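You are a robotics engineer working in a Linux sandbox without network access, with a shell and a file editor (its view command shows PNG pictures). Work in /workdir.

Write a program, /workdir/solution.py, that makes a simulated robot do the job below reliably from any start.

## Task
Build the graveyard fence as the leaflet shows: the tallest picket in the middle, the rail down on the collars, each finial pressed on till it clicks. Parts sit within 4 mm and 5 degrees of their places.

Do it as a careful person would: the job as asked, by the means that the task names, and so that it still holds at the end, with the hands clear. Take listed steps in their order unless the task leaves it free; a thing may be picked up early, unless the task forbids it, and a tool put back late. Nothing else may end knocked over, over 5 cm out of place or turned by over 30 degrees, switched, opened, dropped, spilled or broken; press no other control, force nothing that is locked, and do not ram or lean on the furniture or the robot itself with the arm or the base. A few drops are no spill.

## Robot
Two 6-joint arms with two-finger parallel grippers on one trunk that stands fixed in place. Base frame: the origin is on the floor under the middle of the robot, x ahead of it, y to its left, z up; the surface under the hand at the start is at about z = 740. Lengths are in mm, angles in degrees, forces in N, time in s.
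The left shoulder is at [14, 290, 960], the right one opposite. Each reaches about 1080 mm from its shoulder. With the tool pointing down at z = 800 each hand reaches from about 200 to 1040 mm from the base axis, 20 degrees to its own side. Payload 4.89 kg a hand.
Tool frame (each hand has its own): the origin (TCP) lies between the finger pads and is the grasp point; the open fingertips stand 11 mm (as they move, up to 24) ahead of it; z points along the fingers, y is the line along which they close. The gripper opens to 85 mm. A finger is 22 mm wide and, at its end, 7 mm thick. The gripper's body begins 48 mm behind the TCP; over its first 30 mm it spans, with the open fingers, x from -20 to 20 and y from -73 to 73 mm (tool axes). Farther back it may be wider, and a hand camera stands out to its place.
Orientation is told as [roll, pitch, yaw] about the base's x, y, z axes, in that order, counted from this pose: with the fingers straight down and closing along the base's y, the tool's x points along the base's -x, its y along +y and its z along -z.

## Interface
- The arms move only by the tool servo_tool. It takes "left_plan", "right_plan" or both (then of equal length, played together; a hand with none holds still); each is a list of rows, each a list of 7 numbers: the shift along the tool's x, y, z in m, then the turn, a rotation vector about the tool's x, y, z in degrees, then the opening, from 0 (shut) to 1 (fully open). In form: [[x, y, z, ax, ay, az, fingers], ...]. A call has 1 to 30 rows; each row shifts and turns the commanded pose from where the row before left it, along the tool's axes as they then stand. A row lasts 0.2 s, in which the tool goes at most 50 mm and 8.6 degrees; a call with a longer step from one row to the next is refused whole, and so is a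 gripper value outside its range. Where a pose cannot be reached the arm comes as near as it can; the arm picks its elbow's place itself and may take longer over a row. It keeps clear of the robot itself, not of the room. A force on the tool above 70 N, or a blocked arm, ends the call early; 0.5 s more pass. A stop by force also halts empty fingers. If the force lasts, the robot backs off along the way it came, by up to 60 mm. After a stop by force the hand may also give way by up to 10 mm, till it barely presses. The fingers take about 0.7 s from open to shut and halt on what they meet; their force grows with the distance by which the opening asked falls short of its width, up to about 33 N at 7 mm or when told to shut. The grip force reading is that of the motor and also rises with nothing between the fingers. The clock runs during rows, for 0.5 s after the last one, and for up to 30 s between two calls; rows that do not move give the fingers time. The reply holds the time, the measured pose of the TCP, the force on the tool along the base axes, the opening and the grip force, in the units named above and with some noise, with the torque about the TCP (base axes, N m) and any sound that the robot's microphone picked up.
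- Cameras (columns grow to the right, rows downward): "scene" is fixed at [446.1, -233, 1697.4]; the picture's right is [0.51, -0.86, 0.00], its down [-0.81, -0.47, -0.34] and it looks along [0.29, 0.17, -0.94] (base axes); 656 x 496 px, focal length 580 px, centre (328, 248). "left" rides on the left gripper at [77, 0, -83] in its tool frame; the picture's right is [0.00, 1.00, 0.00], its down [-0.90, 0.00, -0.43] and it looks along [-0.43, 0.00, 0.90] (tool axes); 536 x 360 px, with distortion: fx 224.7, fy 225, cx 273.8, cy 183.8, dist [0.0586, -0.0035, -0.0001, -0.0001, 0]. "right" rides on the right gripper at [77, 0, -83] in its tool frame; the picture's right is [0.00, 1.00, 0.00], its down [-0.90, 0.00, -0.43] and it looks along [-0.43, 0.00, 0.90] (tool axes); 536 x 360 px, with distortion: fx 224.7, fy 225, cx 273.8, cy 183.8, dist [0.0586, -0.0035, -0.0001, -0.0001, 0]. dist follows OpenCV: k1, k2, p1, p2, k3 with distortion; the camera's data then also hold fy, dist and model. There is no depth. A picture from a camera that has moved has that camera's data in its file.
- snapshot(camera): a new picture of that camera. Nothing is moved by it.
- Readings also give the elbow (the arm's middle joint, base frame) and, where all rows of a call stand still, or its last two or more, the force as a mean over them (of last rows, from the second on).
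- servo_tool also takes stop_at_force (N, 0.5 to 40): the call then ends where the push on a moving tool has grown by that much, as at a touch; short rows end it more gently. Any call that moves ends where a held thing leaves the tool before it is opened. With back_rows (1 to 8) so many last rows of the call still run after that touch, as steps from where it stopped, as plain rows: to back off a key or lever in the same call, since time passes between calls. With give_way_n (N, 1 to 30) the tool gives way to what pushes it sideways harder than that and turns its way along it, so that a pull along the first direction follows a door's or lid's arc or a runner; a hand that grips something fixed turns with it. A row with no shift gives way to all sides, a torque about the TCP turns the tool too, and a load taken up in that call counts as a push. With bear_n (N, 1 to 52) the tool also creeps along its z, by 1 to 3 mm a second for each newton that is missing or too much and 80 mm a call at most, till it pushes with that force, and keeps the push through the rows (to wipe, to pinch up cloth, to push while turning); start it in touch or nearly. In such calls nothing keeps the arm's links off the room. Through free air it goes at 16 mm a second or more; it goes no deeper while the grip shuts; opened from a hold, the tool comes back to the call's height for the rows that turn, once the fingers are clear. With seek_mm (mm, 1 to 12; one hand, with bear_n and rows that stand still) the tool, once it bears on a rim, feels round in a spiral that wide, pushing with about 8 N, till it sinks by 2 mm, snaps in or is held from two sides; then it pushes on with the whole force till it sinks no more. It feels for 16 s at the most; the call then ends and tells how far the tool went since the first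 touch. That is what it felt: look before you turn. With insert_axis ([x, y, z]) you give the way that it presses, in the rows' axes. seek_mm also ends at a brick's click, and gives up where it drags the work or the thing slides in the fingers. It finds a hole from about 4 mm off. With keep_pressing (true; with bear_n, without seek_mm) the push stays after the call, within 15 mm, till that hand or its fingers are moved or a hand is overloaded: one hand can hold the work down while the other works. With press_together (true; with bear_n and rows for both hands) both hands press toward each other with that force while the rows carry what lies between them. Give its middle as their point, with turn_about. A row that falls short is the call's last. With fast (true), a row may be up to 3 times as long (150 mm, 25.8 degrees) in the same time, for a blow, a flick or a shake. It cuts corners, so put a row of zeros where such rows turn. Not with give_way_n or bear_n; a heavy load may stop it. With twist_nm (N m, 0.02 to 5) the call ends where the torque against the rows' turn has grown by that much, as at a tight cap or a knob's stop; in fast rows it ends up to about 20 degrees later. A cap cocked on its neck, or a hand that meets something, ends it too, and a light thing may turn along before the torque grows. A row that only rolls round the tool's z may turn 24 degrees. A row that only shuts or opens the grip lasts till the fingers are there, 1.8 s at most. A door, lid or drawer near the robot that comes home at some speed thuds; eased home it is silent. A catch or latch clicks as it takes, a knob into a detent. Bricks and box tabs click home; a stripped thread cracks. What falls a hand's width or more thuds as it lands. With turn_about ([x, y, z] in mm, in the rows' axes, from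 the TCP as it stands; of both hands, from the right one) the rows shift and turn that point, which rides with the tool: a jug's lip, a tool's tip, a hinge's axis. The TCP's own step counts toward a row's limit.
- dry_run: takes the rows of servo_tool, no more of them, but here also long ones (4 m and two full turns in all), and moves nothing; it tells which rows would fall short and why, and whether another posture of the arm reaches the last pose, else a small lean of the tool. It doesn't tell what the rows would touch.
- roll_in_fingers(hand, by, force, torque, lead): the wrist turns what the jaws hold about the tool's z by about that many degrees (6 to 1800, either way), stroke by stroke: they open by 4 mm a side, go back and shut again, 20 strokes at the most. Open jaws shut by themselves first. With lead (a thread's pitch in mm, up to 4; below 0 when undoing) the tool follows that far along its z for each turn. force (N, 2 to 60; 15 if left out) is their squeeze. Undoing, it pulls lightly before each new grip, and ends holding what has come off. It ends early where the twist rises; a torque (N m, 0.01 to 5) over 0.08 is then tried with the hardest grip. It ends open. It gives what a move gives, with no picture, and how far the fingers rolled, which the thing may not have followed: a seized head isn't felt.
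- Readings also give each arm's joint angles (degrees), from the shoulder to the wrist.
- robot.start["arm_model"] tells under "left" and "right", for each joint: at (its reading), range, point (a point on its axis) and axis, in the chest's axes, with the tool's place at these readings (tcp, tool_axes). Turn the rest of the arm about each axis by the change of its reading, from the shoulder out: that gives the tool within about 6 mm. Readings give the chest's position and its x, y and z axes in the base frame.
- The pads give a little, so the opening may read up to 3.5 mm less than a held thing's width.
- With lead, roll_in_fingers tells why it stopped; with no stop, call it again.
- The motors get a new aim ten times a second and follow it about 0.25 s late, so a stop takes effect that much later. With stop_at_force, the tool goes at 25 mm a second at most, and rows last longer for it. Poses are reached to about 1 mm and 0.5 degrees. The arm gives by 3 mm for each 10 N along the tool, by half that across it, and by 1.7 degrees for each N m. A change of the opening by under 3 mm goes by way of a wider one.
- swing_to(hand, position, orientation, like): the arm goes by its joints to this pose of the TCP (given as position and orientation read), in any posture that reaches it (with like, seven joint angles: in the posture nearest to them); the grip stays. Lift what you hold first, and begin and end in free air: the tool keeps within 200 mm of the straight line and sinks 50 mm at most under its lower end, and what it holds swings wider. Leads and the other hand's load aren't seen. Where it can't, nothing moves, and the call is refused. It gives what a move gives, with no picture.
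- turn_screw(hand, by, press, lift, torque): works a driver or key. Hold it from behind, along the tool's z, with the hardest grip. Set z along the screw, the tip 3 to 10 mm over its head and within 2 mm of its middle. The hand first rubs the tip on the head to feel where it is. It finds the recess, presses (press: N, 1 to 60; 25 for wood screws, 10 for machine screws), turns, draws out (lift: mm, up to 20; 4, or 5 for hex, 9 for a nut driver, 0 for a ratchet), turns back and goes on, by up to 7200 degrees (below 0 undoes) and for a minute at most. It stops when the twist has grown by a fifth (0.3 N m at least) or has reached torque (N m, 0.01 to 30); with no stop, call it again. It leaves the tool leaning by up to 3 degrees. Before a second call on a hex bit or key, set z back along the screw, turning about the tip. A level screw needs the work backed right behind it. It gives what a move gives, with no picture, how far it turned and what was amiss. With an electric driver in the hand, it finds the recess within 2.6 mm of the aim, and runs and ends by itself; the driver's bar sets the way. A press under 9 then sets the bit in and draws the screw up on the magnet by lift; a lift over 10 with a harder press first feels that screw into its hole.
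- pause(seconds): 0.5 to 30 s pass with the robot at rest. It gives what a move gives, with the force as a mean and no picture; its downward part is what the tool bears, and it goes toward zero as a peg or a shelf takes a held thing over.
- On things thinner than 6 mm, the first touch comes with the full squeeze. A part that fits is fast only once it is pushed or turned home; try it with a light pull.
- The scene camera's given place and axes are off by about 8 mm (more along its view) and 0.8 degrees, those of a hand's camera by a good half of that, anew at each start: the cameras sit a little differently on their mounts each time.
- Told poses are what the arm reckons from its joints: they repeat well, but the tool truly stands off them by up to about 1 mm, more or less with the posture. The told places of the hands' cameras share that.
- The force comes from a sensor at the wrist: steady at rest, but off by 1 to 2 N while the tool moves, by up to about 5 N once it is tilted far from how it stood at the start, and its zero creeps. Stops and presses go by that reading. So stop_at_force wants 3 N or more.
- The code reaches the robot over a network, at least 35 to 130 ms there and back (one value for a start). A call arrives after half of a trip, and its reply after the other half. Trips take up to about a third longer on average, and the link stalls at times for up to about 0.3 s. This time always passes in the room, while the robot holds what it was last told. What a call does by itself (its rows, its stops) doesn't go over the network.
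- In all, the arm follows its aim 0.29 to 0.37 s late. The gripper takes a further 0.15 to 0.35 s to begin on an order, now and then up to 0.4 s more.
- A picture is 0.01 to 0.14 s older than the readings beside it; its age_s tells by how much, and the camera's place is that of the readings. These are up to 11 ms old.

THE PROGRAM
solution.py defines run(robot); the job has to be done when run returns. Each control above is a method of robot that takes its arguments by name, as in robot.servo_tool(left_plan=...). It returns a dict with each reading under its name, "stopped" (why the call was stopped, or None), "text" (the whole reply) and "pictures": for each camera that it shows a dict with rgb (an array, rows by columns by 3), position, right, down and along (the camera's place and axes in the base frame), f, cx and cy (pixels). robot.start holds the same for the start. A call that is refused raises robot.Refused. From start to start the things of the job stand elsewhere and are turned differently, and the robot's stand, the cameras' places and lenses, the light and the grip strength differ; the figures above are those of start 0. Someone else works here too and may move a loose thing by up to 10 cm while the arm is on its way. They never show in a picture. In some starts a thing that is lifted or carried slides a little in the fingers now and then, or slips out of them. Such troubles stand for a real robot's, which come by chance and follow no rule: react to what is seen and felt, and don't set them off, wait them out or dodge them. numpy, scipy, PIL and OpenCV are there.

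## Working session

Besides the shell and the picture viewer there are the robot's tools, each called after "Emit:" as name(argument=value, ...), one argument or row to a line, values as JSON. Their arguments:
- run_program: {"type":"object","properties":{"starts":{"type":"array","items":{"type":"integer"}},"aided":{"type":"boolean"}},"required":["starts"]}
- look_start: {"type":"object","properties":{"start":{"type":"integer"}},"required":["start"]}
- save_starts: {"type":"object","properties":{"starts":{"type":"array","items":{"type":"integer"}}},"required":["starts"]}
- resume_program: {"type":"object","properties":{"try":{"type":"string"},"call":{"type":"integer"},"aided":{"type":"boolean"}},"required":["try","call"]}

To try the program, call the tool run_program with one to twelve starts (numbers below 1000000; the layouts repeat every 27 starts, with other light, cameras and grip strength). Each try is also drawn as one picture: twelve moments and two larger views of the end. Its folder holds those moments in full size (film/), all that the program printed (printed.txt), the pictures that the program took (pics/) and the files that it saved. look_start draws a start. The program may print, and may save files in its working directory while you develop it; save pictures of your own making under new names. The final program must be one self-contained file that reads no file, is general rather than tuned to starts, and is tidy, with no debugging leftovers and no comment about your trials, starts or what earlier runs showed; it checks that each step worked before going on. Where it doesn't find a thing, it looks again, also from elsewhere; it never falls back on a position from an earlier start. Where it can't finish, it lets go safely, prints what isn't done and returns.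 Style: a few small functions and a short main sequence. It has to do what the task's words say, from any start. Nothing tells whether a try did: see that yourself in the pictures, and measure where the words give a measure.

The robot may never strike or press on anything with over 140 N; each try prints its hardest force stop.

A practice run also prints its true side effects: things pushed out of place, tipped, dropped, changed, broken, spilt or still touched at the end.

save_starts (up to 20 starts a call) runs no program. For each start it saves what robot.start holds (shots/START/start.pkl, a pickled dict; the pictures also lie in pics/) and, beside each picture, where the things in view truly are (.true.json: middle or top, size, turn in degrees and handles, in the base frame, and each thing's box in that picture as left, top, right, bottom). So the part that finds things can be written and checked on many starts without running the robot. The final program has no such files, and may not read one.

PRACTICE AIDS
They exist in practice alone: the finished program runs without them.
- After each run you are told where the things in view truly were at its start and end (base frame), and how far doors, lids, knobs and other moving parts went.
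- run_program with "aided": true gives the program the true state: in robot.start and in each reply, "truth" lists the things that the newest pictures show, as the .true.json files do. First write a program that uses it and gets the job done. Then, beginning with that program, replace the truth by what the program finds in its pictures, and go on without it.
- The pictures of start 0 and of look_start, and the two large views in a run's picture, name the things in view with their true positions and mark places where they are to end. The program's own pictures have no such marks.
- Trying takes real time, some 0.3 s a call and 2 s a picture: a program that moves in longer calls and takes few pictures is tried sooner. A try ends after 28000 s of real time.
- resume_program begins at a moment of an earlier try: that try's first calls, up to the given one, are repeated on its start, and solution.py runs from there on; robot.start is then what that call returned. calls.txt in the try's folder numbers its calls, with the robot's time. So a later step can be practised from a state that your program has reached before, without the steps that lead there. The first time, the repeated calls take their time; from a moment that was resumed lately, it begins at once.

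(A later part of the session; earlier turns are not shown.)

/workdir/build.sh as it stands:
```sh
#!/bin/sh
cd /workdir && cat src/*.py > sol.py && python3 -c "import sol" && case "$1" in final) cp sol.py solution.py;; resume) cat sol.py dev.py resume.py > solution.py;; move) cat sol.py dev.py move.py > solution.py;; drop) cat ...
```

Emit:
run_program(
  starts=[205,231,207,233],
  aided=true,
)

```text
start 205: the program ran to its end; ended at 570 s after 270 calls; force stops 0; side effects: none; picture: runs/023_start205/film.png
truly, at the start (base frame, mm): fence sill middle [749.0, -185.0, 760.0], turned 87.0 degrees; short picket middle [530.0, 45.0, 765.0], turned -90.0 degrees; medium picket middle [543.0, -55.0, 765.0], turned -90.0 degrees; tall picket middle [555.0, 95.0, 765.0], turned -90.0 degrees; medium picket middle [543.0, -5.0, 765.0], turned -90.0 degrees; short picket middle [531.0, -105.0, 765.0], turned -90.0 degrees; fence rail middle [619.0, -309.0, 764.0], turned -90.0 degrees; finial middle [474.0, -190.0, 777.0], turned 28.0 degrees; finial middle [566.0, -189.0, 777.0], turned 60.0 degrees; finial middle [418.0, -365.0, 768.0], turned 9.0 degrees; finial middle [484.0, -283.0, 777.0], turned -19.0 degrees; finial middle [525.0, -432.0, 777.0], turned -63.0 degrees; blue jeans middle [620.0, 279.0, 804.0], its own corners (two of the hem, then the upper outer ends) [[576.0, 193.0, 807.0], [552.0, 215.0, 808.0], [715.0, 260.0, 812.0], [713.0, 247.0, 819.0]], the middle of its top edge [721.0, 369.0, 809.0], 25% lying open; folded blue jeans middle [611.0, 279.0, 779.0], turned -89.0 degrees; folded blue jeans middle [617.0, 289.0, 753.0], turned -91.0 degrees; parts board middle [554.0, -170.0, 752.0], turned -90.0 degrees
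truly, at the end (base frame, mm): fence sill middle [749.0, -185.0, 760.0], turned 87.0 degrees; short picket middle [743.0, -317.0, 831.0], turned -86.0 degrees; medium picket middle [747.0, -251.0, 844.0], turned -75.0 degrees; tall picket middle [749.0, -185.0, 856.0], turned -123.0 degrees; medium picket middle [753.0, -120.0, 844.0], turned -88.0 degrees; short picket middle [755.0, -53.0, 831.0], turned -87.0 degrees; fence rail middle [749.0, -185.0, 864.0], turned -93.0 degrees; finial middle [743.0, -317.0, 926.0], turned 44.0 degrees; finial middle [755.0, -53.0, 926.0], turned 64.0 degrees; finial middle [749.0, -185.0, 976.0], turned 110.0 degrees; finial middle [747.0, -251.0, 951.0], turned 33.0 degrees; finial middle [753.0, -120.0, 951.0], turned 2.0 degrees; parts board middle [554.0, -170.0, 752.0], turned -90.0 degrees; blue jeans middle [620.0, 279.0, 804.0], its own corners (two of the hem, then the upper outer ends) [[576.0, 193.0, 807.0], [552.0, 215.0, 808.0], [715.0, 260.0, 812.0], [713.0, 247.0, 819.0]], the middle of its top edge [721.0, 369.0, 809.0], 25% lying open
Setback: the sill is no longer where it was
The fence is built.

start 231: the program ran to its end; ended at 999 s after 381 calls; force stops 0; side effects: none; picture: runs/023_start231/film.png
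truly, at the start (base frame, mm): fence sill middle [944.0, -165.0, 760.0], turned -88.0 degrees; short picket middle [702.0, 109.0, 765.0], turned -87.0 degrees; medium picket middle [719.0, 9.0, 765.0], turned -87.0 degrees; tall picket middle [724.0, 160.0, 765.0], turned -87.0 degrees; medium picket middle [717.0, 59.0, 765.0], turned -87.0 degrees; short picket middle [709.0, -41.0, 765.0], turned -87.0 degrees; fence rail middle [808.0, -241.0, 764.0], turned -87.0 degrees; finial middle [567.0, -378.0, 768.0], turned 131.0 degrees; finial middle [726.0, -324.0, 777.0], turned -115.0 degrees; finial middle [667.0, -354.0, 777.0], turned -114.0 degrees; finial middle [624.0, -108.0, 777.0], turned -153.0 degrees; finial middle [753.0, -269.0, 777.0], turned -119.0 degrees; orange t-shirt middle [751.0, -572.0, 793.0], its own corners (two of the hem, then the upper outer ends) [[872.0, -551.0, 795.0], [868.0, -616.0, 790.0], [781.0, -643.0, 791.0], [786.0, -500.0, 793.0]], the middle of its top edge [877.0, -572.0, 789.0], 27% lying open; folded orange t-shirt middle [761.0, -578.0, 771.0], turned -89.0 degrees; parts board middle [736.0, -105.0, 752.0], turned -87.0 degrees; folded orange t-shirt middle [769.0, -573.0, 750.0], turned -91.0 degrees
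truly, at the end (base frame, mm): fence sill middle [944.0, -165.0, 760.0], turned -88.0 degrees; short picket middle [939.0, -33.0, 831.0], turned -118.0 degrees; medium picket middle [946.0, -231.0, 844.0], turned -37.0 degrees; tall picket middle [944.0, -165.0, 857.0], turned -60.0 degrees; medium picket middle [942.0, -99.0, 844.0], turned -117.0 degrees; short picket middle [949.0, -297.0, 831.0], turned -120.0 degrees; fence rail middle [944.0, -165.0, 864.0], turned -88.0 degrees; finial middle [939.0, -33.0, 926.0], turned 163.0 degrees; finial middle [942.0, -99.0, 951.0], turned -83.0 degrees; finial middle [949.0, -297.0, 926.0], turned -108.0 degrees; finial middle [945.0, -165.0, 976.0], turned -157.0 degrees; finial middle [946.0, -231.0, 951.0], turned -109.0 degrees; parts board middle [736.0, -106.0, 752.0], turned -87.0 degrees; leaflet middle [1110.0, -95.0, 873.0], turned -90.0 degrees
Setback: the sill is no longer where it was
Setback: the short picket is no longer where it was
Setback: the rail is no longer where it was
Setback: the finial is no longer where it was
Setback: the finial is no longer where it was
The fence is built.

start 207: the program ran to its end; ended at 793 s after 345 calls; force stops 0; side effects: none; picture: runs/023_start207/film.png
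truly, at the start (base frame, mm): fence sill middle [869.0, -101.0, 760.0], turned -99.0 degrees; short picket middle [630.0, 145.0, 765.0], turned -90.0 degrees; medium picket middle [643.0, 45.0, 765.0], turned -90.0 degrees; tall picket middle [655.0, 195.0, 765.0], turned -90.0 degrees; medium picket middle [643.0, 95.0, 765.0], turned -90.0 degrees; short picket middle [630.0, -5.0, 765.0], turned -90.0 degrees; fence rail middle [526.0, -216.0, 752.0], turned -90.0 degrees; finial middle [669.0, -297.0, 777.0], turned -112.0 degrees; finial middle [582.0, -319.0, 777.0], turned -14.0 degrees; finial middle [515.0, -7.0, 768.0], turned -19.0 degrees; finial middle [745.0, -216.0, 777.0], turned 50.0 degrees; finial middle [671.0, -206.0, 777.0], turned 44.0 degrees; blue jeans middle [720.0, 378.0, 804.0], its own corners (two of the hem, then the upper outer ends) [[676.0, 293.0, 807.0], [652.0, 315.0, 808.0], [815.0, 360.0, 812.0], [813.0, 347.0, 819.0]], the middle of its top edge [821.0, 469.0, 809.0], 25% lying open; folded blue jeans middle [711.0, 379.0, 779.0], turned -89.0 degrees; folded blue jeans middle [717.0, 389.0, 753.0], turned -91.0 degrees; parts board middle [654.0, -70.0, 752.0], turned -90.0 degrees
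truly, at the end (base frame, mm): fence sill middle [869.0, -101.0, 760.0], turned -99.0 degrees; short picket middle [890.0, 30.0, 831.0], turned -106.0 degrees; medium picket middle [879.0, -35.0, 844.0], turned -105.0 degrees; tall picket middle [869.0, -101.0, 857.0], turned -117.0 degrees; medium picket middle [859.0, -166.0, 844.0], turned -103.0 degrees; short picket middle [848.0, -231.0, 831.0], turned -93.0 degrees; fence rail middle [869.0, -101.0, 864.0], turned 81.0 degrees; finial middle [868.0, -101.0, 976.0], turned -55.0 degrees; finial middle [890.0, 30.0, 926.0], turned -5.0 degrees; finial middle [879.0, -35.0, 951.0], turned -34.0 degrees; finial middle [848.0, -231.0, 926.0], turned 48.0 degrees; finial middle [859.0, -166.0, 951.0], turned -19.0 degrees; parts board middle [654.0, -70.0, 752.0], turned -90.0 degrees
Setback: the sill is no longer where it was
Setback: stopped in row 11 (right hand): the held thing left the tool; the commanded pose is now the measured one
Setback: stopped in row 13 (left hand): the held thing left the tool; the commanded pose is now the measured one
The fence is built.

start 233: the program ran to its end; ended at 753 s after 327 calls; force stops 0; side effects: none; picture: runs/023_start233/film.png
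truly, at the start (base frame, mm): fence sill middle [785.0, -39.0, 760.0], turned -91.0 degrees; short picket middle [581.0, 195.0, 765.0], turned -90.0 degrees; medium picket middle [593.0, 95.0, 765.0], turned -90.0 degrees; tall picket middle [606.0, 245.0, 765.0], turned -90.0 degrees; medium picket middle [593.0, 145.0, 765.0], turned -90.0 degrees; short picket middle [581.0, 45.0, 765.0], turned -90.0 degrees; fence rail middle [669.0, -159.0, 764.0], turned -90.0 degrees; finial middle [496.0, -86.0, 777.0], turned -49.0 degrees; finial middle [866.0, 24.0, 768.0], turned 60.0 degrees; finial middle [474.0, -32.0, 768.0], turned -159.0 degrees; finial middle [489.0, -367.0, 768.0], turned -53.0 degrees; finial middle [611.0, -30.0, 777.0], turned -134.0 degrees; orange t-shirt middle [651.0, -472.0, 793.0], its own corners (two of the hem, then the upper outer ends) [[772.0, -451.0, 795.0], [768.0, -516.0, 790.0], [681.0, -543.0, 791.0], [686.0, -400.0, 793.0]], the middle of its top edge [777.0, -472.0, 789.0], 27% lying open; blue jeans middle [670.0, 428.0, 804.0], its own corners (two of the hem, then the upper outer ends) [[626.0, 343.0, 807.0], [602.0, 365.0, 808.0], [765.0, 410.0, 812.0], [763.0, 397.0, 819.0]], the middle of its top edge [771.0, 519.0, 809.0], 25% lying open; folded blue jeans middle [661.0, 429.0, 779.0], turned -89.0 degrees; folded orange t-shirt middle [661.0, -478.0, 771.0], turned -89.0 degrees
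truly, at the end (base frame, mm): fence sill middle [785.0, -39.0, 760.0], turned -91.0 degrees; short picket middle [783.0, -171.0, 831.0], turned -98.0 degrees; medium picket middle [786.0, 27.0, 844.0], turned -120.0 degrees; tall picket middle [784.0, -39.0, 857.0], turned -122.0 degrees; medium picket middle [783.0, -105.0, 844.0], turned -96.0 degrees; short picket middle [787.0, 93.0, 831.0], turned -97.0 degrees; fence rail middle [784.0, -39.0, 864.0], turned -91.0 degrees; finial middle [783.0, -171.0, 926.0], turned -55.0 degrees; finial middle [786.0, 27.0, 951.0], turned 77.0 degrees; finial middle [787.0, 93.0, 926.0], turned -142.0 degrees; finial middle [784.0, -40.0, 976.0], turned -23.0 degrees; finial middle [784.0, -105.0, 951.0], turned -141.0 degrees; parts board middle [604.0, -20.0, 752.0], turned -90.0 degrees; blue jeans middle [670.0, 428.0, 804.0], its own corners (two of the hem, then the upper outer ends) [[626.0, 343.0, 807.0], [602.0, 365.0, 808.0], [765.0, 410.0, 812.0], [763.0, 397.0, 819.0]], the middle of its top edge [771.0, 519.0, 809.0], 25% lying open; folded blue jeans middle [661.0, 429.0, 779.0], turned -89.0 degrees; folded blue jeans middle [667.0, 439.0, 753.0], turned -91.0 degrees
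Setback: the short picket is no longer where it was
Setback: the short picket is no longer where it was
Setback: the finial is no longer where it was
The fence is built.
```

```bash
cd /workdir && ./build.sh final && cp solution.py final_v1.py && tail -32 solution.py && grep -nE "open\(|pickle|truth|import os" solution.py; ls runs/023_start233 runs/023_start233/film
```

```text
def assemble(bench):
    """Takes stock, then does the steps that are still missing, in their order."""
    empty_hands(bench)
    bench.survey()
    clear_around_sill(bench)
    for step in bench.missing:
        build(bench, step)
    stand_back(bench)


def withdraw(bench):
    empty_hands(bench)
    for arm in bench.arms:
        bench.park(arm)


def persist(job, bench, attempts):
    for _ in range(attempts):
        try:
            return job(bench)
        except Setback as setback:
            print("Setback:", setback)


def run(robot):
    bench = Bench(robot)
    persist(assemble, bench, ATTEMPTS)
    if bench.missing:
        persist(withdraw, bench, 3)
        print("Not done:", ", ".join(f"{name} at hole {hole + 3}" for name, hole in bench.missing))
    else:
        print("The fence is built.")
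runs/023_start233:
calls.txt
film
film.png
log.txt
pics
printed.txt
rec.pkl
solution.py

runs/023_start233/film:
00_0s.png
01_24s.png
02_60s.png
03_92s.png
04_144s.png
05_186s.png
06_228s.png
07_296s.png
08_402s.png
09_512s.png
10_637s.png
11_753s.png
```

Emit:
run_program(
  starts=[1000,1001,1002,1003,1004,1005,1006,1007,1008,1009],
)

```text
start 1000: the program ran to its end; ended at 518 s after 264 calls; force stops 0; side effects: none; picture: runs/024_start1000/film.png
truly, at the start (base frame, mm): fence sill middle [782.0, -63.0, 760.0], turned -89.0 degrees; short picket middle [566.0, 145.0, 765.0], turned -89.0 degrees; medium picket middle [579.0, 45.0, 765.0], turned -89.0 degrees; tall picket middle [590.0, 195.0, 765.0], turned -89.0 degrees; medium picket middle [579.0, 95.0, 765.0], turned -89.0 degrees; short picket middle [567.0, -5.0, 765.0], turned -89.0 degrees; fence rail middle [657.0, -208.0, 764.0], turned -89.0 degrees; finial middle [602.0, -353.0, 777.0], turned -158.0 degrees; finial middle [881.0, -44.0, 768.0], turned -41.0 degrees; finial middle [507.0, -262.0, 777.0], turned 58.0 degrees; finial middle [567.0, -119.0, 777.0], turned 40.0 degrees; finial middle [505.0, -342.0, 777.0], turned 178.0 degrees; orange t-shirt middle [652.0, -521.0, 793.0], its own corners (two of the hem, then the upper outer ends) [[772.0, -501.0, 795.0], [768.0, -566.0, 790.0], [681.0, -592.0, 791.0], [686.0, -450.0, 793.0]], the middle of its top edge [777.0, -522.0, 789.0], 27% lying open; folded orange t-shirt middle [661.0, -528.0, 771.0], turned -89.0 degrees; folded orange t-shirt middle [670.0, -523.0, 750.0], turned -91.0 degrees; parts board middle [591.0, -70.0, 752.0], turned -89.0 degrees
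truly, at the end (base frame, mm): fence sill middle [782.0, -63.0, 760.0], turned -89.0 degrees; short picket middle [780.0, 69.0, 831.0], turned -106.0 degrees; medium picket middle [781.0, 3.0, 844.0], turned -108.0 degrees; tall picket middle [782.0, -64.0, 856.0], turned -117.0 degrees; medium picket middle [783.0, -129.0, 844.0], turned -82.0 degrees; short picket middle [784.0, -196.0, 831.0], turned -84.0 degrees; fence rail middle [782.0, -63.0, 864.0], turned -89.0 degrees; finial middle [780.0, 69.0, 926.0], turned -126.0 degrees; finial middle [782.0, -64.0, 976.0], turned -43.0 degrees; finial middle [781.0, 3.0, 951.0], turned 102.0 degrees; finial middle [784.0, -196.0, 926.0], turned 36.0 degrees; finial middle [783.0, -129.0, 951.0], turned -125.0 degrees; parts board middle [591.0, -70.0, 752.0], turned -89.0 degrees; blue jeans middle [670.0, 379.0, 804.0], its own corners (two of the hem, then the upper outer ends) [[626.0, 293.0, 807.0], [602.0, 316.0, 808.0], [765.0, 360.0, 812.0], [763.0, 347.0, 819.0]], the middle of its top edge [771.0, 469.0, 809.0], 25% lying open; folded blue jeans middle [661.0, 379.0, 779.0], turned -89.0 degrees
The fence is built.

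start 1001: the program ran to its end; ended at 515 s after 241 calls; force stops 0; side effects: none; picture: runs/024_start1001/film.png
truly, at the start (base frame, mm): fence sill middle [817.0, 125.0, 760.0], turned -84.0 degrees; short picket middle [582.0, 258.0, 765.0], turned -91.0 degrees; medium picket middle [593.0, 158.0, 765.0], turned -91.0 degrees; tall picket middle [607.0, 308.0, 765.0], turned -91.0 degrees; medium picket middle [594.0, 208.0, 765.0], turned -91.0 degrees; short picket middle [580.0, 108.0, 765.0], turned -91.0 degrees; fence rail middle [667.0, -96.0, 764.0], turned -91.0 degrees; finial middle [495.0, -180.0, 777.0], turned 17.0 degrees; finial middle [571.0, -9.0, 777.0], turned -84.0 degrees; finial middle [786.0, -128.0, 768.0], turned 38.0 degrees; finial middle [492.0, 8.0, 777.0], turned 77.0 degrees; finial middle [581.0, -241.0, 777.0], turned -37.0 degrees; blue jeans middle [670.0, 478.0, 804.0], its own corners (two of the hem, then the upper outer ends) [[626.0, 393.0, 807.0], [602.0, 415.0, 808.0], [765.0, 460.0, 812.0], [763.0, 447.0, 819.0]], the middle of its top edge [771.0, 569.0, 809.0], 25% lying open; folded blue jeans middle [661.0, 479.0, 779.0], turned -89.0 degrees; folded blue jeans middle [667.0, 489.0, 753.0], turned -91.0 degrees; parts board middle [603.0, 43.0, 752.0], turned -91.0 degrees
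truly, at the end (base frame, mm): fence sill middle [817.0, 125.0, 760.0], turned -84.0 degrees; short picket middle [830.0, -7.0, 831.0], turned -90.0 degrees; medium picket middle [810.0, 191.0, 844.0], turned -91.0 degrees; tall picket middle [817.0, 125.0, 857.0], turned -103.0 degrees; medium picket middle [823.0, 59.0, 844.0], turned -89.0 degrees; short picket middle [804.0, 257.0, 831.0], turned -78.0 degrees; fence rail middle [816.0, 125.0, 864.0], turned -84.0 degrees; finial middle [818.0, 125.0, 976.0], turned 42.0 degrees; finial middle [810.0, 191.0, 951.0], turned -71.0 degrees; finial middle [823.0, 59.0, 951.0], turned 51.0 degrees; finial middle [804.0, 257.0, 926.0], turned 102.0 degrees; finial middle [830.0, -7.0, 926.0], turned -12.0 degrees; parts board middle [603.0, 43.0, 752.0], turned -91.0 degrees; orange t-shirt middle [651.0, -422.0, 793.0], its own corners (two of the hem, then the upper outer ends) [[772.0, -401.0, 795.0], [768.0, -466.0, 790.0], [681.0, -493.0, 791.0], [686.0, -350.0, 793.0]], the middle of its top edge [777.0, -422.0, 789.0], 27% lying open; folded orange t-shirt middle [661.0, -428.0, 771.0], turned -89.0 degrees; blue jeans middle [670.0, 478.0, 804.0], its own corners (two of the hem, then the upper outer ends) [[626.0, 393.0, 807.0], [602.0, 415.0, 808.0], [765.0, 460.0, 812.0], [763.0, 447.0, 819.0]], the middle of its top edge [771.0, 569.0, 809.0], 25% lying open
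The fence is built.

start 1002: the program ran to its end; ended at 481 s after 247 calls; force stops 0; side effects: none; picture: runs/024_start1002/film.png
truly, at the start (base frame, mm): fence sill middle [863.0, -147.0, 760.0], turned -81.0 degrees; short picket middle [631.0, 145.0, 765.0], turned -90.0 degrees; medium picket middle [643.0, 45.0, 765.0], turned -90.0 degrees; tall picket middle [656.0, 195.0, 765.0], turned -90.0 degrees; medium picket middle [643.0, 95.0, 765.0], turned -90.0 degrees; short picket middle [631.0, -5.0, 765.0], turned -90.0 degrees; fence rail middle [681.0, -226.0, 761.0], turned 100.0 degrees; finial middle [553.0, -77.0, 777.0], turned 10.0 degrees; finial middle [541.0, -359.0, 777.0], turned 18.0 degrees; finial middle [515.0, -292.0, 768.0], turned -47.0 degrees; finial middle [761.0, -54.0, 777.0], turned -89.0 degrees; finial middle [587.0, -251.0, 777.0], turned -100.0 degrees; orange t-shirt middle [701.0, -522.0, 793.0], its own corners (two of the hem, then the upper outer ends) [[822.0, -501.0, 795.0], [818.0, -566.0, 790.0], [731.0, -593.0, 791.0], [736.0, -450.0, 793.0]], the middle of its top edge [827.0, -522.0, 789.0], 27% lying open; folded orange t-shirt middle [711.0, -528.0, 771.0], turned -89.0 degrees; folded orange t-shirt middle [719.0, -523.0, 750.0], turned -91.0 degrees; parts board middle [654.0, -70.0, 752.0], turned -90.0 degrees
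truly, at the end (base frame, mm): fence sill middle [863.0, -147.0, 760.0], turned -81.0 degrees; short picket middle [842.0, -16.0, 831.0], turned -111.0 degrees; medium picket middle [873.0, -212.0, 844.0], turned -87.0 degrees; tall picket middle [863.0, -147.0, 857.0], turned -112.0 degrees; medium picket middle [852.0, -82.0, 844.0], turned -110.0 degrees; short picket middle [883.0, -277.0, 831.0], turned -64.0 degrees; fence rail middle [863.0, -146.0, 864.0], turned 99.0 degrees; finial middle [873.0, -212.0, 951.0], turned -21.0 degrees; finial middle [883.0, -277.0, 926.0], turned 35.0 degrees; finial middle [863.0, -147.0, 976.0], turned -7.0 degrees; finial middle [852.0, -82.0, 951.0], turned -86.0 degrees; finial middle [842.0, -16.0, 926.0], turned -72.0 degrees; parts board middle [654.0, -70.0, 752.0], turned -90.0 degrees; blue jeans middle [720.0, 378.0, 804.0], its own corners (two of the hem, then the upper outer ends) [[676.0, 293.0, 807.0], [652.0, 315.0, 808.0], [815.0, 360.0, 812.0], [813.0, 347.0, 819.0]], the middle of its top edge [821.0, 469.0, 809.0], 25% lying open
The fence is built.

start 1003: the program ran to its end; ended at 504 s after 240 calls; force stops 0; side effects: none; picture: runs/024_start1003/film.png
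truly, at the start (base frame, mm): fence sill middle [761.0, -84.0, 760.0], turned -89.0 degrees; short picket middle [531.0, 95.0, 765.0], turned -90.0 degrees; medium picket middle [543.0, -5.0, 765.0], turned -90.0 degrees; tall picket middle [556.0, 145.0, 765.0], turned -90.0 degrees; medium picket middle [543.0, 45.0, 765.0], turned -90.0 degrees; short picket middle [531.0, -55.0, 765.0], turned -90.0 degrees; fence rail middle [619.0, -259.0, 764.0], turned -90.0 degrees; finial middle [464.0, -110.0, 777.0], turned 48.0 degrees; finial middle [684.0, -326.0, 768.0], turned 124.0 degrees; finial middle [562.0, -297.0, 777.0], turned -62.0 degrees; finial middle [434.0, -440.0, 768.0], turned -163.0 degrees; finial middle [488.0, -162.0, 777.0], turned 64.0 degrees; orange t-shirt middle [601.0, -572.0, 793.0], its own corners (two of the hem, then the upper outer ends) [[722.0, -551.0, 795.0], [718.0, -616.0, 790.0], [631.0, -643.0, 791.0], [636.0, -500.0, 793.0]], the middle of its top edge [727.0, -572.0, 789.0], 27% lying open; folded orange t-shirt middle [611.0, -578.0, 771.0], turned -89.0 degrees; blue jeans middle [620.0, 328.0, 804.0], its own corners (two of the hem, then the upper outer ends) [[576.0, 243.0, 807.0], [552.0, 265.0, 808.0], [715.0, 310.0, 812.0], [713.0, 297.0, 819.0]], the middle of its top edge [721.0, 419.0, 809.0], 25% lying open; folded orange t-shirt middle [619.0, -573.0, 750.0], turned -91.0 degrees
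truly, at the end (base frame, mm): fence sill middle [761.0, -84.0, 760.0], turned -89.0 degrees; short picket middle [758.0, 48.0, 831.0], turned -95.0 degrees; medium picket middle [762.0, -150.0, 844.0], turned -71.0 degrees; tall picket middle [760.0, -84.0, 856.0], turned -119.0 degrees; medium picket middle [759.0, -18.0, 844.0], turned -84.0 degrees; short picket middle [763.0, -216.0, 831.0], turned -84.0 degrees; fence rail middle [760.0, -83.0, 864.0], turned -89.0 degrees; finial middle [762.0, -150.0, 951.0], turned -5.0 degrees; finial middle [763.0, -216.0, 926.0], turned 131.0 degrees; finial middle [758.0, 48.0, 926.0], turned -41.0 degrees; finial middle [760.0, -84.0, 976.0], turned -48.0 degrees; finial middle [759.0, -17.0, 951.0], turned 108.0 degrees; parts board middle [554.0, -120.0, 752.0], turned -90.0 degrees; blue jeans middle [620.0, 328.0, 804.0], its own corners (two of the hem, then the upper outer ends) [[576.0, 243.0, 807.0], [552.0, 265.0, 808.0], [715.0, 310.0, 812.0], [713.0, 297.0, 819.0]], the middle of its top edge [721.0, 419.0, 809.0], 25% lying open; leaflet middle [926.0, -169.0, 873.0], turned -89.0 degrees; folded blue jeans middle [611.0, 329.0, 779.0], turned -89.0 degrees
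The fence is built.

start 1004: the program ran to its end; ended at 558 s after 259 calls; force stops 0; side effects: none; picture: runs/024_start1004/film.png
truly, at the start (base frame, mm): fence sill middle [814.0, 119.0, 760.0], turned 87.0 degrees; short picket middle [581.0, 195.0, 765.0], turned -90.0 degrees; medium picket middle [593.0, 95.0, 765.0], turned -90.0 degrees; tall picket middle [606.0, 245.0, 765.0], turned -90.0 degrees; medium picket middle [593.0, 145.0, 765.0], turned -90.0 degrees; short picket middle [581.0, 45.0, 765.0], turned -90.0 degrees; fence rail middle [669.0, -159.0, 764.0], turned -90.0 degrees; finial middle [461.0, -76.0, 768.0], turned -169.0 degrees; finial middle [814.0, -165.0, 768.0], turned -174.0 degrees; finial middle [779.0, -85.0, 752.0], turned -62.0 degrees; finial middle [508.0, -222.0, 777.0], turned 45.0 degrees; finial middle [578.0, -54.0, 777.0], turned 93.0 degrees; parts board middle [604.0, -20.0, 752.0], turned -90.0 degrees; blue jeans middle [670.0, 428.0, 804.0], its own corners (two of the hem, then the upper outer ends) [[626.0, 343.0, 807.0], [602.0, 365.0, 808.0], [765.0, 410.0, 812.0], [763.0, 397.0, 819.0]], the middle of its top edge [771.0, 519.0, 809.0], 25% lying open; folded blue jeans middle [661.0, 429.0, 779.0], turned -89.0 degrees; folded blue jeans middle [667.0, 439.0, 753.0], turned -91.0 degrees
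truly, at the end (base frame, mm): fence sill middle [814.0, 119.0, 760.0], turned 87.0 degrees; short picket middle [808.0, -13.0, 831.0], turned -98.0 degrees; medium picket middle [817.0, 185.0, 844.0], turned -87.0 degrees; tall picket middle [814.0, 118.0, 856.0], turned -86.0 degrees; medium picket middle [811.0, 53.0, 844.0], turned -97.0 degrees; short picket middle [820.0, 251.0, 831.0], turned -85.0 degrees; fence rail middle [813.0, 119.0, 864.0], turned -93.0 degrees; finial middle [817.0, 185.0, 951.0], turned -152.0 degrees; finial middle [811.0, 53.0, 951.0], turned -168.0 degrees; finial middle [814.0, 118.0, 976.0], turned -127.0 degrees; finial middle [808.0, -13.0, 926.0], turned 62.0 degrees; finial middle [820.0, 251.0, 926.0], turned 122.0 degrees; orange t-shirt middle [651.0, -472.0, 793.0], its own corners (two of the hem, then the upper outer ends) [[772.0, -451.0, 795.0], [768.0, -516.0, 790.0], [681.0, -543.0, 791.0], [686.0, -400.0, 793.0]], the middle of its top edge [777.0, -472.0, 789.0], 27% lying open; blue jeans middle [670.0, 428.0, 804.0], its own corners (two of the hem, then the upper outer ends) [[626.0, 343.0, 807.0], [602.0, 365.0, 808.0], [765.0, 410.0, 812.0], [763.0, 397.0, 819.0]], the middle of its top edge [771.0, 519.0, 809.0], 25% lying open; parts board middle [604.0, -20.0, 752.0], turned -90.0 degrees; folded blue jeans middle [661.0, 429.0, 779.0], turned -89.0 degrees
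The fence is built.

start 1005: the program ran to its end; ended at 474 s after 233 calls; force stops 0; side effects: none; picture: runs/024_start1005/film.png
truly, at the start (base frame, mm): fence sill middle [768.0, -271.0, 760.0], turned -86.0 degrees; short picket middle [541.0, 65.0, 765.0], turned -91.0 degrees; medium picket middle [552.0, -35.0, 765.0], turned -91.0 degrees; tall picket middle [567.0, 114.0, 765.0], turned -91.0 degrees; medium picket middle [553.0, 15.0, 765.0], turned -91.0 degrees; short picket middle [539.0, -85.0, 765.0], turned -91.0 degrees; fence rail middle [623.0, -291.0, 764.0], turned -91.0 degrees; finial middle [448.0, -190.0, 777.0], turned 27.0 degrees; finial middle [486.0, -307.0, 777.0], turned 41.0 degrees; finial middle [666.0, -279.0, 777.0], turned -179.0 degrees; finial middle [510.0, -399.0, 777.0], turned 27.0 degrees; finial middle [439.0, -565.0, 768.0], turned -155.0 degrees; blue jeans middle [620.0, 279.0, 804.0], its own corners (two of the hem, then the upper outer ends) [[576.0, 193.0, 807.0], [552.0, 216.0, 808.0], [715.0, 260.0, 812.0], [713.0, 247.0, 819.0]], the middle of its top edge [721.0, 369.0, 809.0], 25% lying open; folded blue jeans middle [611.0, 279.0, 779.0], turned -89.0 degrees; folded blue jeans middle [617.0, 289.0, 753.0], turned -91.0 degrees; parts board middle [561.0, -151.0, 752.0], turned -91.0 degrees
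truly, at the end (base frame, mm): fence sill middle [768.0, -271.0, 760.0], turned -86.0 degrees; short picket middle [760.0, -139.0, 831.0], turned -79.0 degrees; medium picket middle [773.0, -337.0, 844.0], turned -91.0 degrees; tall picket middle [768.0, -271.0, 856.0], turned -128.0 degrees; medium picket middle [764.0, -205.0, 844.0], turned -92.0 degrees; short picket middle [777.0, -403.0, 831.0], turned -93.0 degrees; fence rail middle [768.0, -271.0, 864.0], turned 94.0 degrees; finial middle [773.0, -337.0, 951.0], turned 37.0 degrees; finial middle [764.0, -205.0, 951.0], turned 87.0 degrees; finial middle [760.0, -139.0, 926.0], turned -157.0 degrees; finial middle [777.0, -403.0, 926.0], turned 61.0 degrees; finial middle [768.0, -271.0, 976.0], turned -134.0 degrees; parts board middle [561.0, -151.0, 752.0], turned -91.0 degrees; blue jeans middle [620.0, 279.0, 804.0], its own corners (two of the hem, then the upper outer ends) [[576.0, 193.0, 807.0], [552.0, 216.0, 808.0], [715.0, 260.0, 812.0], [713.0, 247.0, 819.0]], the middle of its top edge [721.0, 369.0, 809.0], 25% lying open; orange t-shirt middle [602.0, -621.0, 793.0], its own corners (two of the hem, then the upper outer ends) [[722.0, -601.0, 795.0], [718.0, -666.0, 790.0], [631.0, -692.0, 791.0], [636.0, -550.0, 793.0]], the middle of its top edge [727.0, -622.0, 789.0], 27% lying open
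The fence is built.

start 1006: the program ran to its end; ended at 477 s after 238 calls; force stops 0; side effects: none; picture: runs/024_start1006/film.png
truly, at the start (base frame, mm): fence sill middle [814.0, -183.0, 760.0], turned 87.0 degrees; short picket middle [580.0, 45.0, 765.0], turned -90.0 degrees; medium picket middle [593.0, -55.0, 765.0], turned -90.0 degrees; tall picket middle [605.0, 95.0, 765.0], turned -90.0 degrees; medium picket middle [593.0, -5.0, 765.0], turned -90.0 degrees; short picket middle [581.0, -105.0, 765.0], turned -90.0 degrees; fence rail middle [669.0, -309.0, 764.0], turned -90.0 degrees; finial middle [535.0, -254.0, 777.0], turned 92.0 degrees; finial middle [623.0, -418.0, 777.0], turned -173.0 degrees; finial middle [460.0, -221.0, 768.0], turned -139.0 degrees; finial middle [469.0, -394.0, 768.0], turned 171.0 degrees; finial middle [527.0, -465.0, 777.0], turned -176.0 degrees; blue jeans middle [670.0, 279.0, 804.0], its own corners (two of the hem, then the upper outer ends) [[626.0, 193.0, 807.0], [602.0, 216.0, 808.0], [765.0, 260.0, 812.0], [763.0, 247.0, 819.0]], the middle of its top edge [771.0, 369.0, 809.0], 25% lying open; folded blue jeans middle [661.0, 279.0, 779.0], turned -89.0 degrees; folded blue jeans middle [667.0, 289.0, 753.0], turned -91.0 degrees; parts board middle [604.0, -170.0, 752.0], turned -90.0 degrees
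truly, at the end (base frame, mm): fence sill middle [814.0, -183.0, 760.0], turned 87.0 degrees; short picket middle [821.0, -52.0, 831.0], turned -111.0 degrees; medium picket middle [810.0, -249.0, 844.0], turned -76.0 degrees; tall picket middle [814.0, -183.0, 857.0], turned -123.0 degrees; medium picket middle [818.0, -117.0, 844.0], turned -88.0 degrees; short picket middle [806.0, -315.0, 831.0], turned -87.0 degrees; fence rail middle [814.0, -184.0, 864.0], turned 87.0 degrees; finial middle [806.0, -315.0, 926.0], turned 96.0 degrees; finial middle [821.0, -52.0, 926.0], turned -145.0 degrees; finial middle [810.0, -249.0, 951.0], turned -100.0 degrees; finial middle [814.0, -183.0, 976.0], turned -125.0 degrees; finial middle [817.0, -117.0, 951.0], turned -113.0 degrees; parts board middle [604.0, -170.0, 752.0], turned -90.0 degrees
The fence is built.

start 1007: the program ran to its end; ended at 499 s after 241 calls; force stops 0; side effects: none; picture: runs/024_start1007/film.png
truly, at the start (base frame, mm): fence sill middle [737.0, -65.0, 760.0], turned -89.0 degrees; short picket middle [531.0, 145.0, 765.0], turned -90.0 degrees; medium picket middle [543.0, 45.0, 765.0], turned -90.0 degrees; tall picket middle [556.0, 195.0, 765.0], turned -90.0 degrees; medium picket middle [543.0, 95.0, 765.0], turned -90.0 degrees; short picket middle [531.0, -5.0, 765.0], turned -90.0 degrees; fence rail middle [619.0, -209.0, 764.0], turned -90.0 degrees; finial middle [418.0, -161.0, 768.0], turned 27.0 degrees; finial middle [528.0, -82.0, 777.0], turned -56.0 degrees; finial middle [499.0, -324.0, 777.0], turned 55.0 degrees; finial middle [447.0, -229.0, 777.0], turned -157.0 degrees; finial middle [545.0, -333.0, 777.0], turned 171.0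 degrees; orange t-shirt middle [601.0, -522.0, 793.0], its own corners (two of the hem, then the upper outer ends) [[722.0, -501.0, 795.0], [718.0, -566.0, 790.0], [631.0, -593.0, 791.0], [636.0, -450.0, 793.0]], the middle of its top edge [727.0, -522.0, 789.0], 27% lying open; folded orange t-shirt middle [611.0, -528.0, 771.0], turned -89.0 degrees; blue jeans middle [620.0, 378.0, 804.0], its own corners (two of the hem, then the upper outer ends) [[576.0, 293.0, 807.0], [552.0, 315.0, 808.0], [715.0, 360.0, 812.0], [713.0, 347.0, 819.0]], the middle of its top edge [721.0, 469.0, 809.0], 25% lying open; folded orange t-shirt middle [619.0, -523.0, 750.0], turned -91.0 degrees
truly, at the end (base frame, mm): fence sill middle [737.0, -65.0, 760.0], turned -89.0 degrees; short picket middle [734.0, 67.0, 831.0], turned -106.0 degrees; medium picket middle [736.0, 1.0, 844.0], turned -106.0 degrees; tall picket middle [737.0, -65.0, 856.0], turned -118.0 degrees; medium picket middle [738.0, -131.0, 844.0], turned -95.0 degrees; short picket middle [739.0, -197.0, 831.0], turned -83.0 degrees; fence rail middle [736.0, -65.0, 864.0], turned -89.0 degrees; finial middle [738.0, -131.0, 951.0], turned 72.0 degrees; finial middle [734.0, 67.0, 926.0], turned -59.0 degrees; finial middle [736.0, 1.0, 951.0], turned 111.0 degrees; finial middle [737.0, -65.0, 976.0], turned -102.0 degrees; finial middle [739.0, -197.0, 926.0], turned -157.0 degrees; parts board middle [554.0, -70.0, 752.0], turned -90.0 degrees; blue jeans middle [620.0, 378.0, 804.0], its own corners (two of the hem, then the upper outer ends) [[576.0, 293.0, 807.0], [552.0, 315.0, 808.0], [715.0, 360.0, 812.0], [713.0, 347.0, 819.0]], the middle of its top edge [721.0, 469.0, 809.0], 25% lying open;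 folded blue jeans middle [611.0, 379.0, 779.0], turned -89.0 degrees; folded blue jeans middle [617.0, 389.0, 753.0], turned -91.0 degrees
The fence is built.

start 1008: the program ran to its end; ended at 517 s after 244 calls; force stops 0; side effects: none; picture: runs/024_start1008/film.png
truly, at the start (base frame, mm): fence sill middle [760.0, -54.0, 760.0], turned -90.0 degrees; short picket middle [531.0, 145.0, 765.0], turned -90.0 degrees; medium picket middle [543.0, 45.0, 765.0], turned -90.0 degrees; tall picket middle [556.0, 195.0, 765.0], turned -90.0 degrees; medium picket middle [543.0, 95.0, 765.0], turned -90.0 degrees; short picket middle [531.0, -5.0, 765.0], turned -90.0 degrees; fence rail middle [619.0, -209.0, 764.0], turned -90.0 degrees; finial middle [480.0, -317.0, 777.0], turned 93.0 degrees; finial middle [539.0, -263.0, 777.0], turned 90.0 degrees; finial middle [410.0, -187.0, 768.0], turned 141.0 degrees; finial middle [463.0, -146.0, 777.0], turned 75.0 degrees; finial middle [412.0, -21.0, 768.0], turned 108.0 degrees; blue jeans middle [620.0, 378.0, 804.0], its own corners (two of the hem, then the upper outer ends) [[576.0, 293.0, 807.0], [552.0, 315.0, 808.0], [715.0, 360.0, 812.0], [713.0, 347.0, 819.0]], the middle of its top edge [721.0, 469.0, 809.0], 25% lying open; orange t-shirt middle [601.0, -522.0, 793.0], its own corners (two of the hem, then the upper outer ends) [[722.0, -501.0, 795.0], [718.0, -566.0, 790.0], [631.0, -593.0, 791.0], [636.0, -450.0, 793.0]], the middle of its top edge [727.0, -522.0, 789.0], 27% lying open; folded blue jeans middle [611.0, 379.0, 779.0], turned -89.0 degrees; folded orange t-shirt middle [611.0, -528.0, 771.0], turned -89.0 degrees
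truly, at the end (base frame, mm): fence sill middle [760.0, -54.0, 760.0], turned -90.0 degrees; short picket middle [760.0, 78.0, 831.0], turned -97.0 degrees; medium picket middle [759.0, -120.0, 844.0], turned -72.0 degrees; tall picket middle [759.0, -54.0, 856.0], turned -120.0 degrees; medium picket middle [760.0, 12.0, 844.0], turned -109.0 degrees; short picket middle [758.0, -186.0, 831.0], turned -85.0 degrees; fence rail middle [759.0, -55.0, 864.0], turned -90.0 degrees; finial middle [759.0, -120.0, 951.0], turned 160.0 degrees; finial middle [760.0, 78.0, 926.0], turned 108.0 degrees; finial middle [759.0, -54.0, 976.0], turned 171.0 degrees; finial middle [758.0, -186.0, 926.0], turned 93.0 degrees; finial middle [760.0, 12.0, 951.0], turned 90.0 degrees; parts board middle [554.0, -70.0, 752.0], turned -90.0 degrees; blue jeans middle [620.0, 378.0, 804.0], its own corners (two of the hem, then the upper outer ends) [[576.0, 293.0, 807.0], [552.0, 315.0, 808.0], [715.0, 360.0, 812.0], [713.0, 347.0, 819.0]], the middle of its top edge [721.0, 469.0, 809.0], 25% lying open; folded blue jeans middle [611.0, 379.0, 779.0], turned -89.0 degrees; folded blue jeans middle [617.0, 389.0, 753.0], turned -91.0 degrees
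The fence is built.

start 1009: the program ran to its end; ended at 492 s after 241 calls; force stops 0; side effects: none; picture: runs/024_start1009/film.png
truly, at the start (base frame, mm): fence sill middle [866.0, -290.0, 760.0], turned -87.0 degrees; short picket middle [653.0, 68.0, 765.0], turned -90.0 degrees; medium picket middle [665.0, -32.0, 765.0], turned -90.0 degrees; tall picket middle [678.0, 118.0, 765.0], turned -90.0 degrees; medium picket middle [665.0, 18.0, 765.0], turned -90.0 degrees; short picket middle [653.0, -82.0, 765.0], turned -90.0 degrees; fence rail middle [748.0, -300.0, 764.0], turned -87.0 degrees; finial middle [671.0, -237.0, 777.0], turned -21.0 degrees; finial middle [531.0, -183.0, 768.0], turned 86.0 degrees; finial middle [662.0, -172.0, 777.0], turned -16.0 degrees; finial middle [631.0, -418.0, 777.0], turned -73.0 degrees; finial middle [540.0, -566.0, 768.0], turned -19.0 degrees; blue jeans middle [720.0, 278.0, 804.0], its own corners (two of the hem, then the upper outer ends) [[676.0, 193.0, 807.0], [652.0, 215.0, 808.0], [815.0, 260.0, 812.0], [813.0, 247.0, 819.0]], the middle of its top edge [821.0, 369.0, 809.0], 25% lying open; folded blue jeans middle [711.0, 279.0, 779.0], turned -89.0 degrees; folded blue jeans middle [717.0, 289.0, 753.0], turned -91.0 degrees; orange t-shirt middle [701.0, -622.0, 793.0], its own corners (two of the hem, then the upper outer ends) [[822.0, -601.0, 795.0], [818.0, -666.0, 790.0], [731.0, -693.0, 791.0], [736.0, -550.0, 793.0]], the middle of its top edge [827.0, -622.0, 789.0], 27% lying open
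truly, at the end (base frame, mm): fence sill middle [866.0, -290.0, 760.0], turned -87.0 degrees; short picket middle [860.0, -158.0, 831.0], turned -117.0 degrees; medium picket middle [869.0, -356.0, 844.0], turned -94.0 degrees; tall picket middle [866.0, -290.0, 856.0], turned -129.0 degrees; medium picket middle [863.0, -224.0, 844.0], turned -128.0 degrees; short picket middle [872.0, -422.0, 831.0], turned -93.0 degrees; fence rail middle [866.0, -290.0, 864.0], turned 92.0 degrees; finial middle [863.0, -224.0, 951.0], turned -13.0 degrees; finial middle [869.0, -356.0, 951.0], turned 58.0 degrees; finial middle [866.0, -290.0, 976.0], turned -31.0 degrees; finial middle [860.0, -158.0, 926.0], turned -41.0 degrees; finial middle [872.0, -422.0, 926.0], turned 1.0 degrees; parts board middle [676.0, -147.0, 752.0], turned -90.0 degrees; orange t-shirt middle [701.0, -622.0, 793.0], its own corners (two of the hem, then the upper outer ends) [[822.0, -601.0, 795.0], [818.0, -666.0, 790.0], [731.0, -693.0, 791.0], [736.0, -550.0, 793.0]], the middle of its top edge [827.0, -622.0, 789.0], 27% lying open
The fence is built.
```

```bash
cd /workdir && cmp solution.py final_v1.py && echo same && wc -l solution.py && ls runs | tail -15 && ls runs/024_start1000 && grep -n -i -E "truth|open\(|pickle|imwrite|savez|debug|trial|TODO" solution.py
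```

```text
same
1270 solution.py
022_start247
023_start205
023_start207
023_start231
023_start233
024_start1000
024_start1001
024_start1002
024_start1003
024_start1004
024_start1005
024_start1006
024_start1007
024_start1008
024_start1009
calls.txt
film
film.png
pics
printed.txt
solution.py
924:        trials = [Part("sill", self.sill.pose @ shift(along)) for along in (0, -PITCH, PITCH)]
925:        counts = [fit(trial, views, (2, 2, 0.7, 0.1, 0.1, 0.7), self.others(self.sill), reaches=(8, 4, 2, 2))
926:                  for trial in trials]
930:        self.move_fence(trials[0].pose)
```

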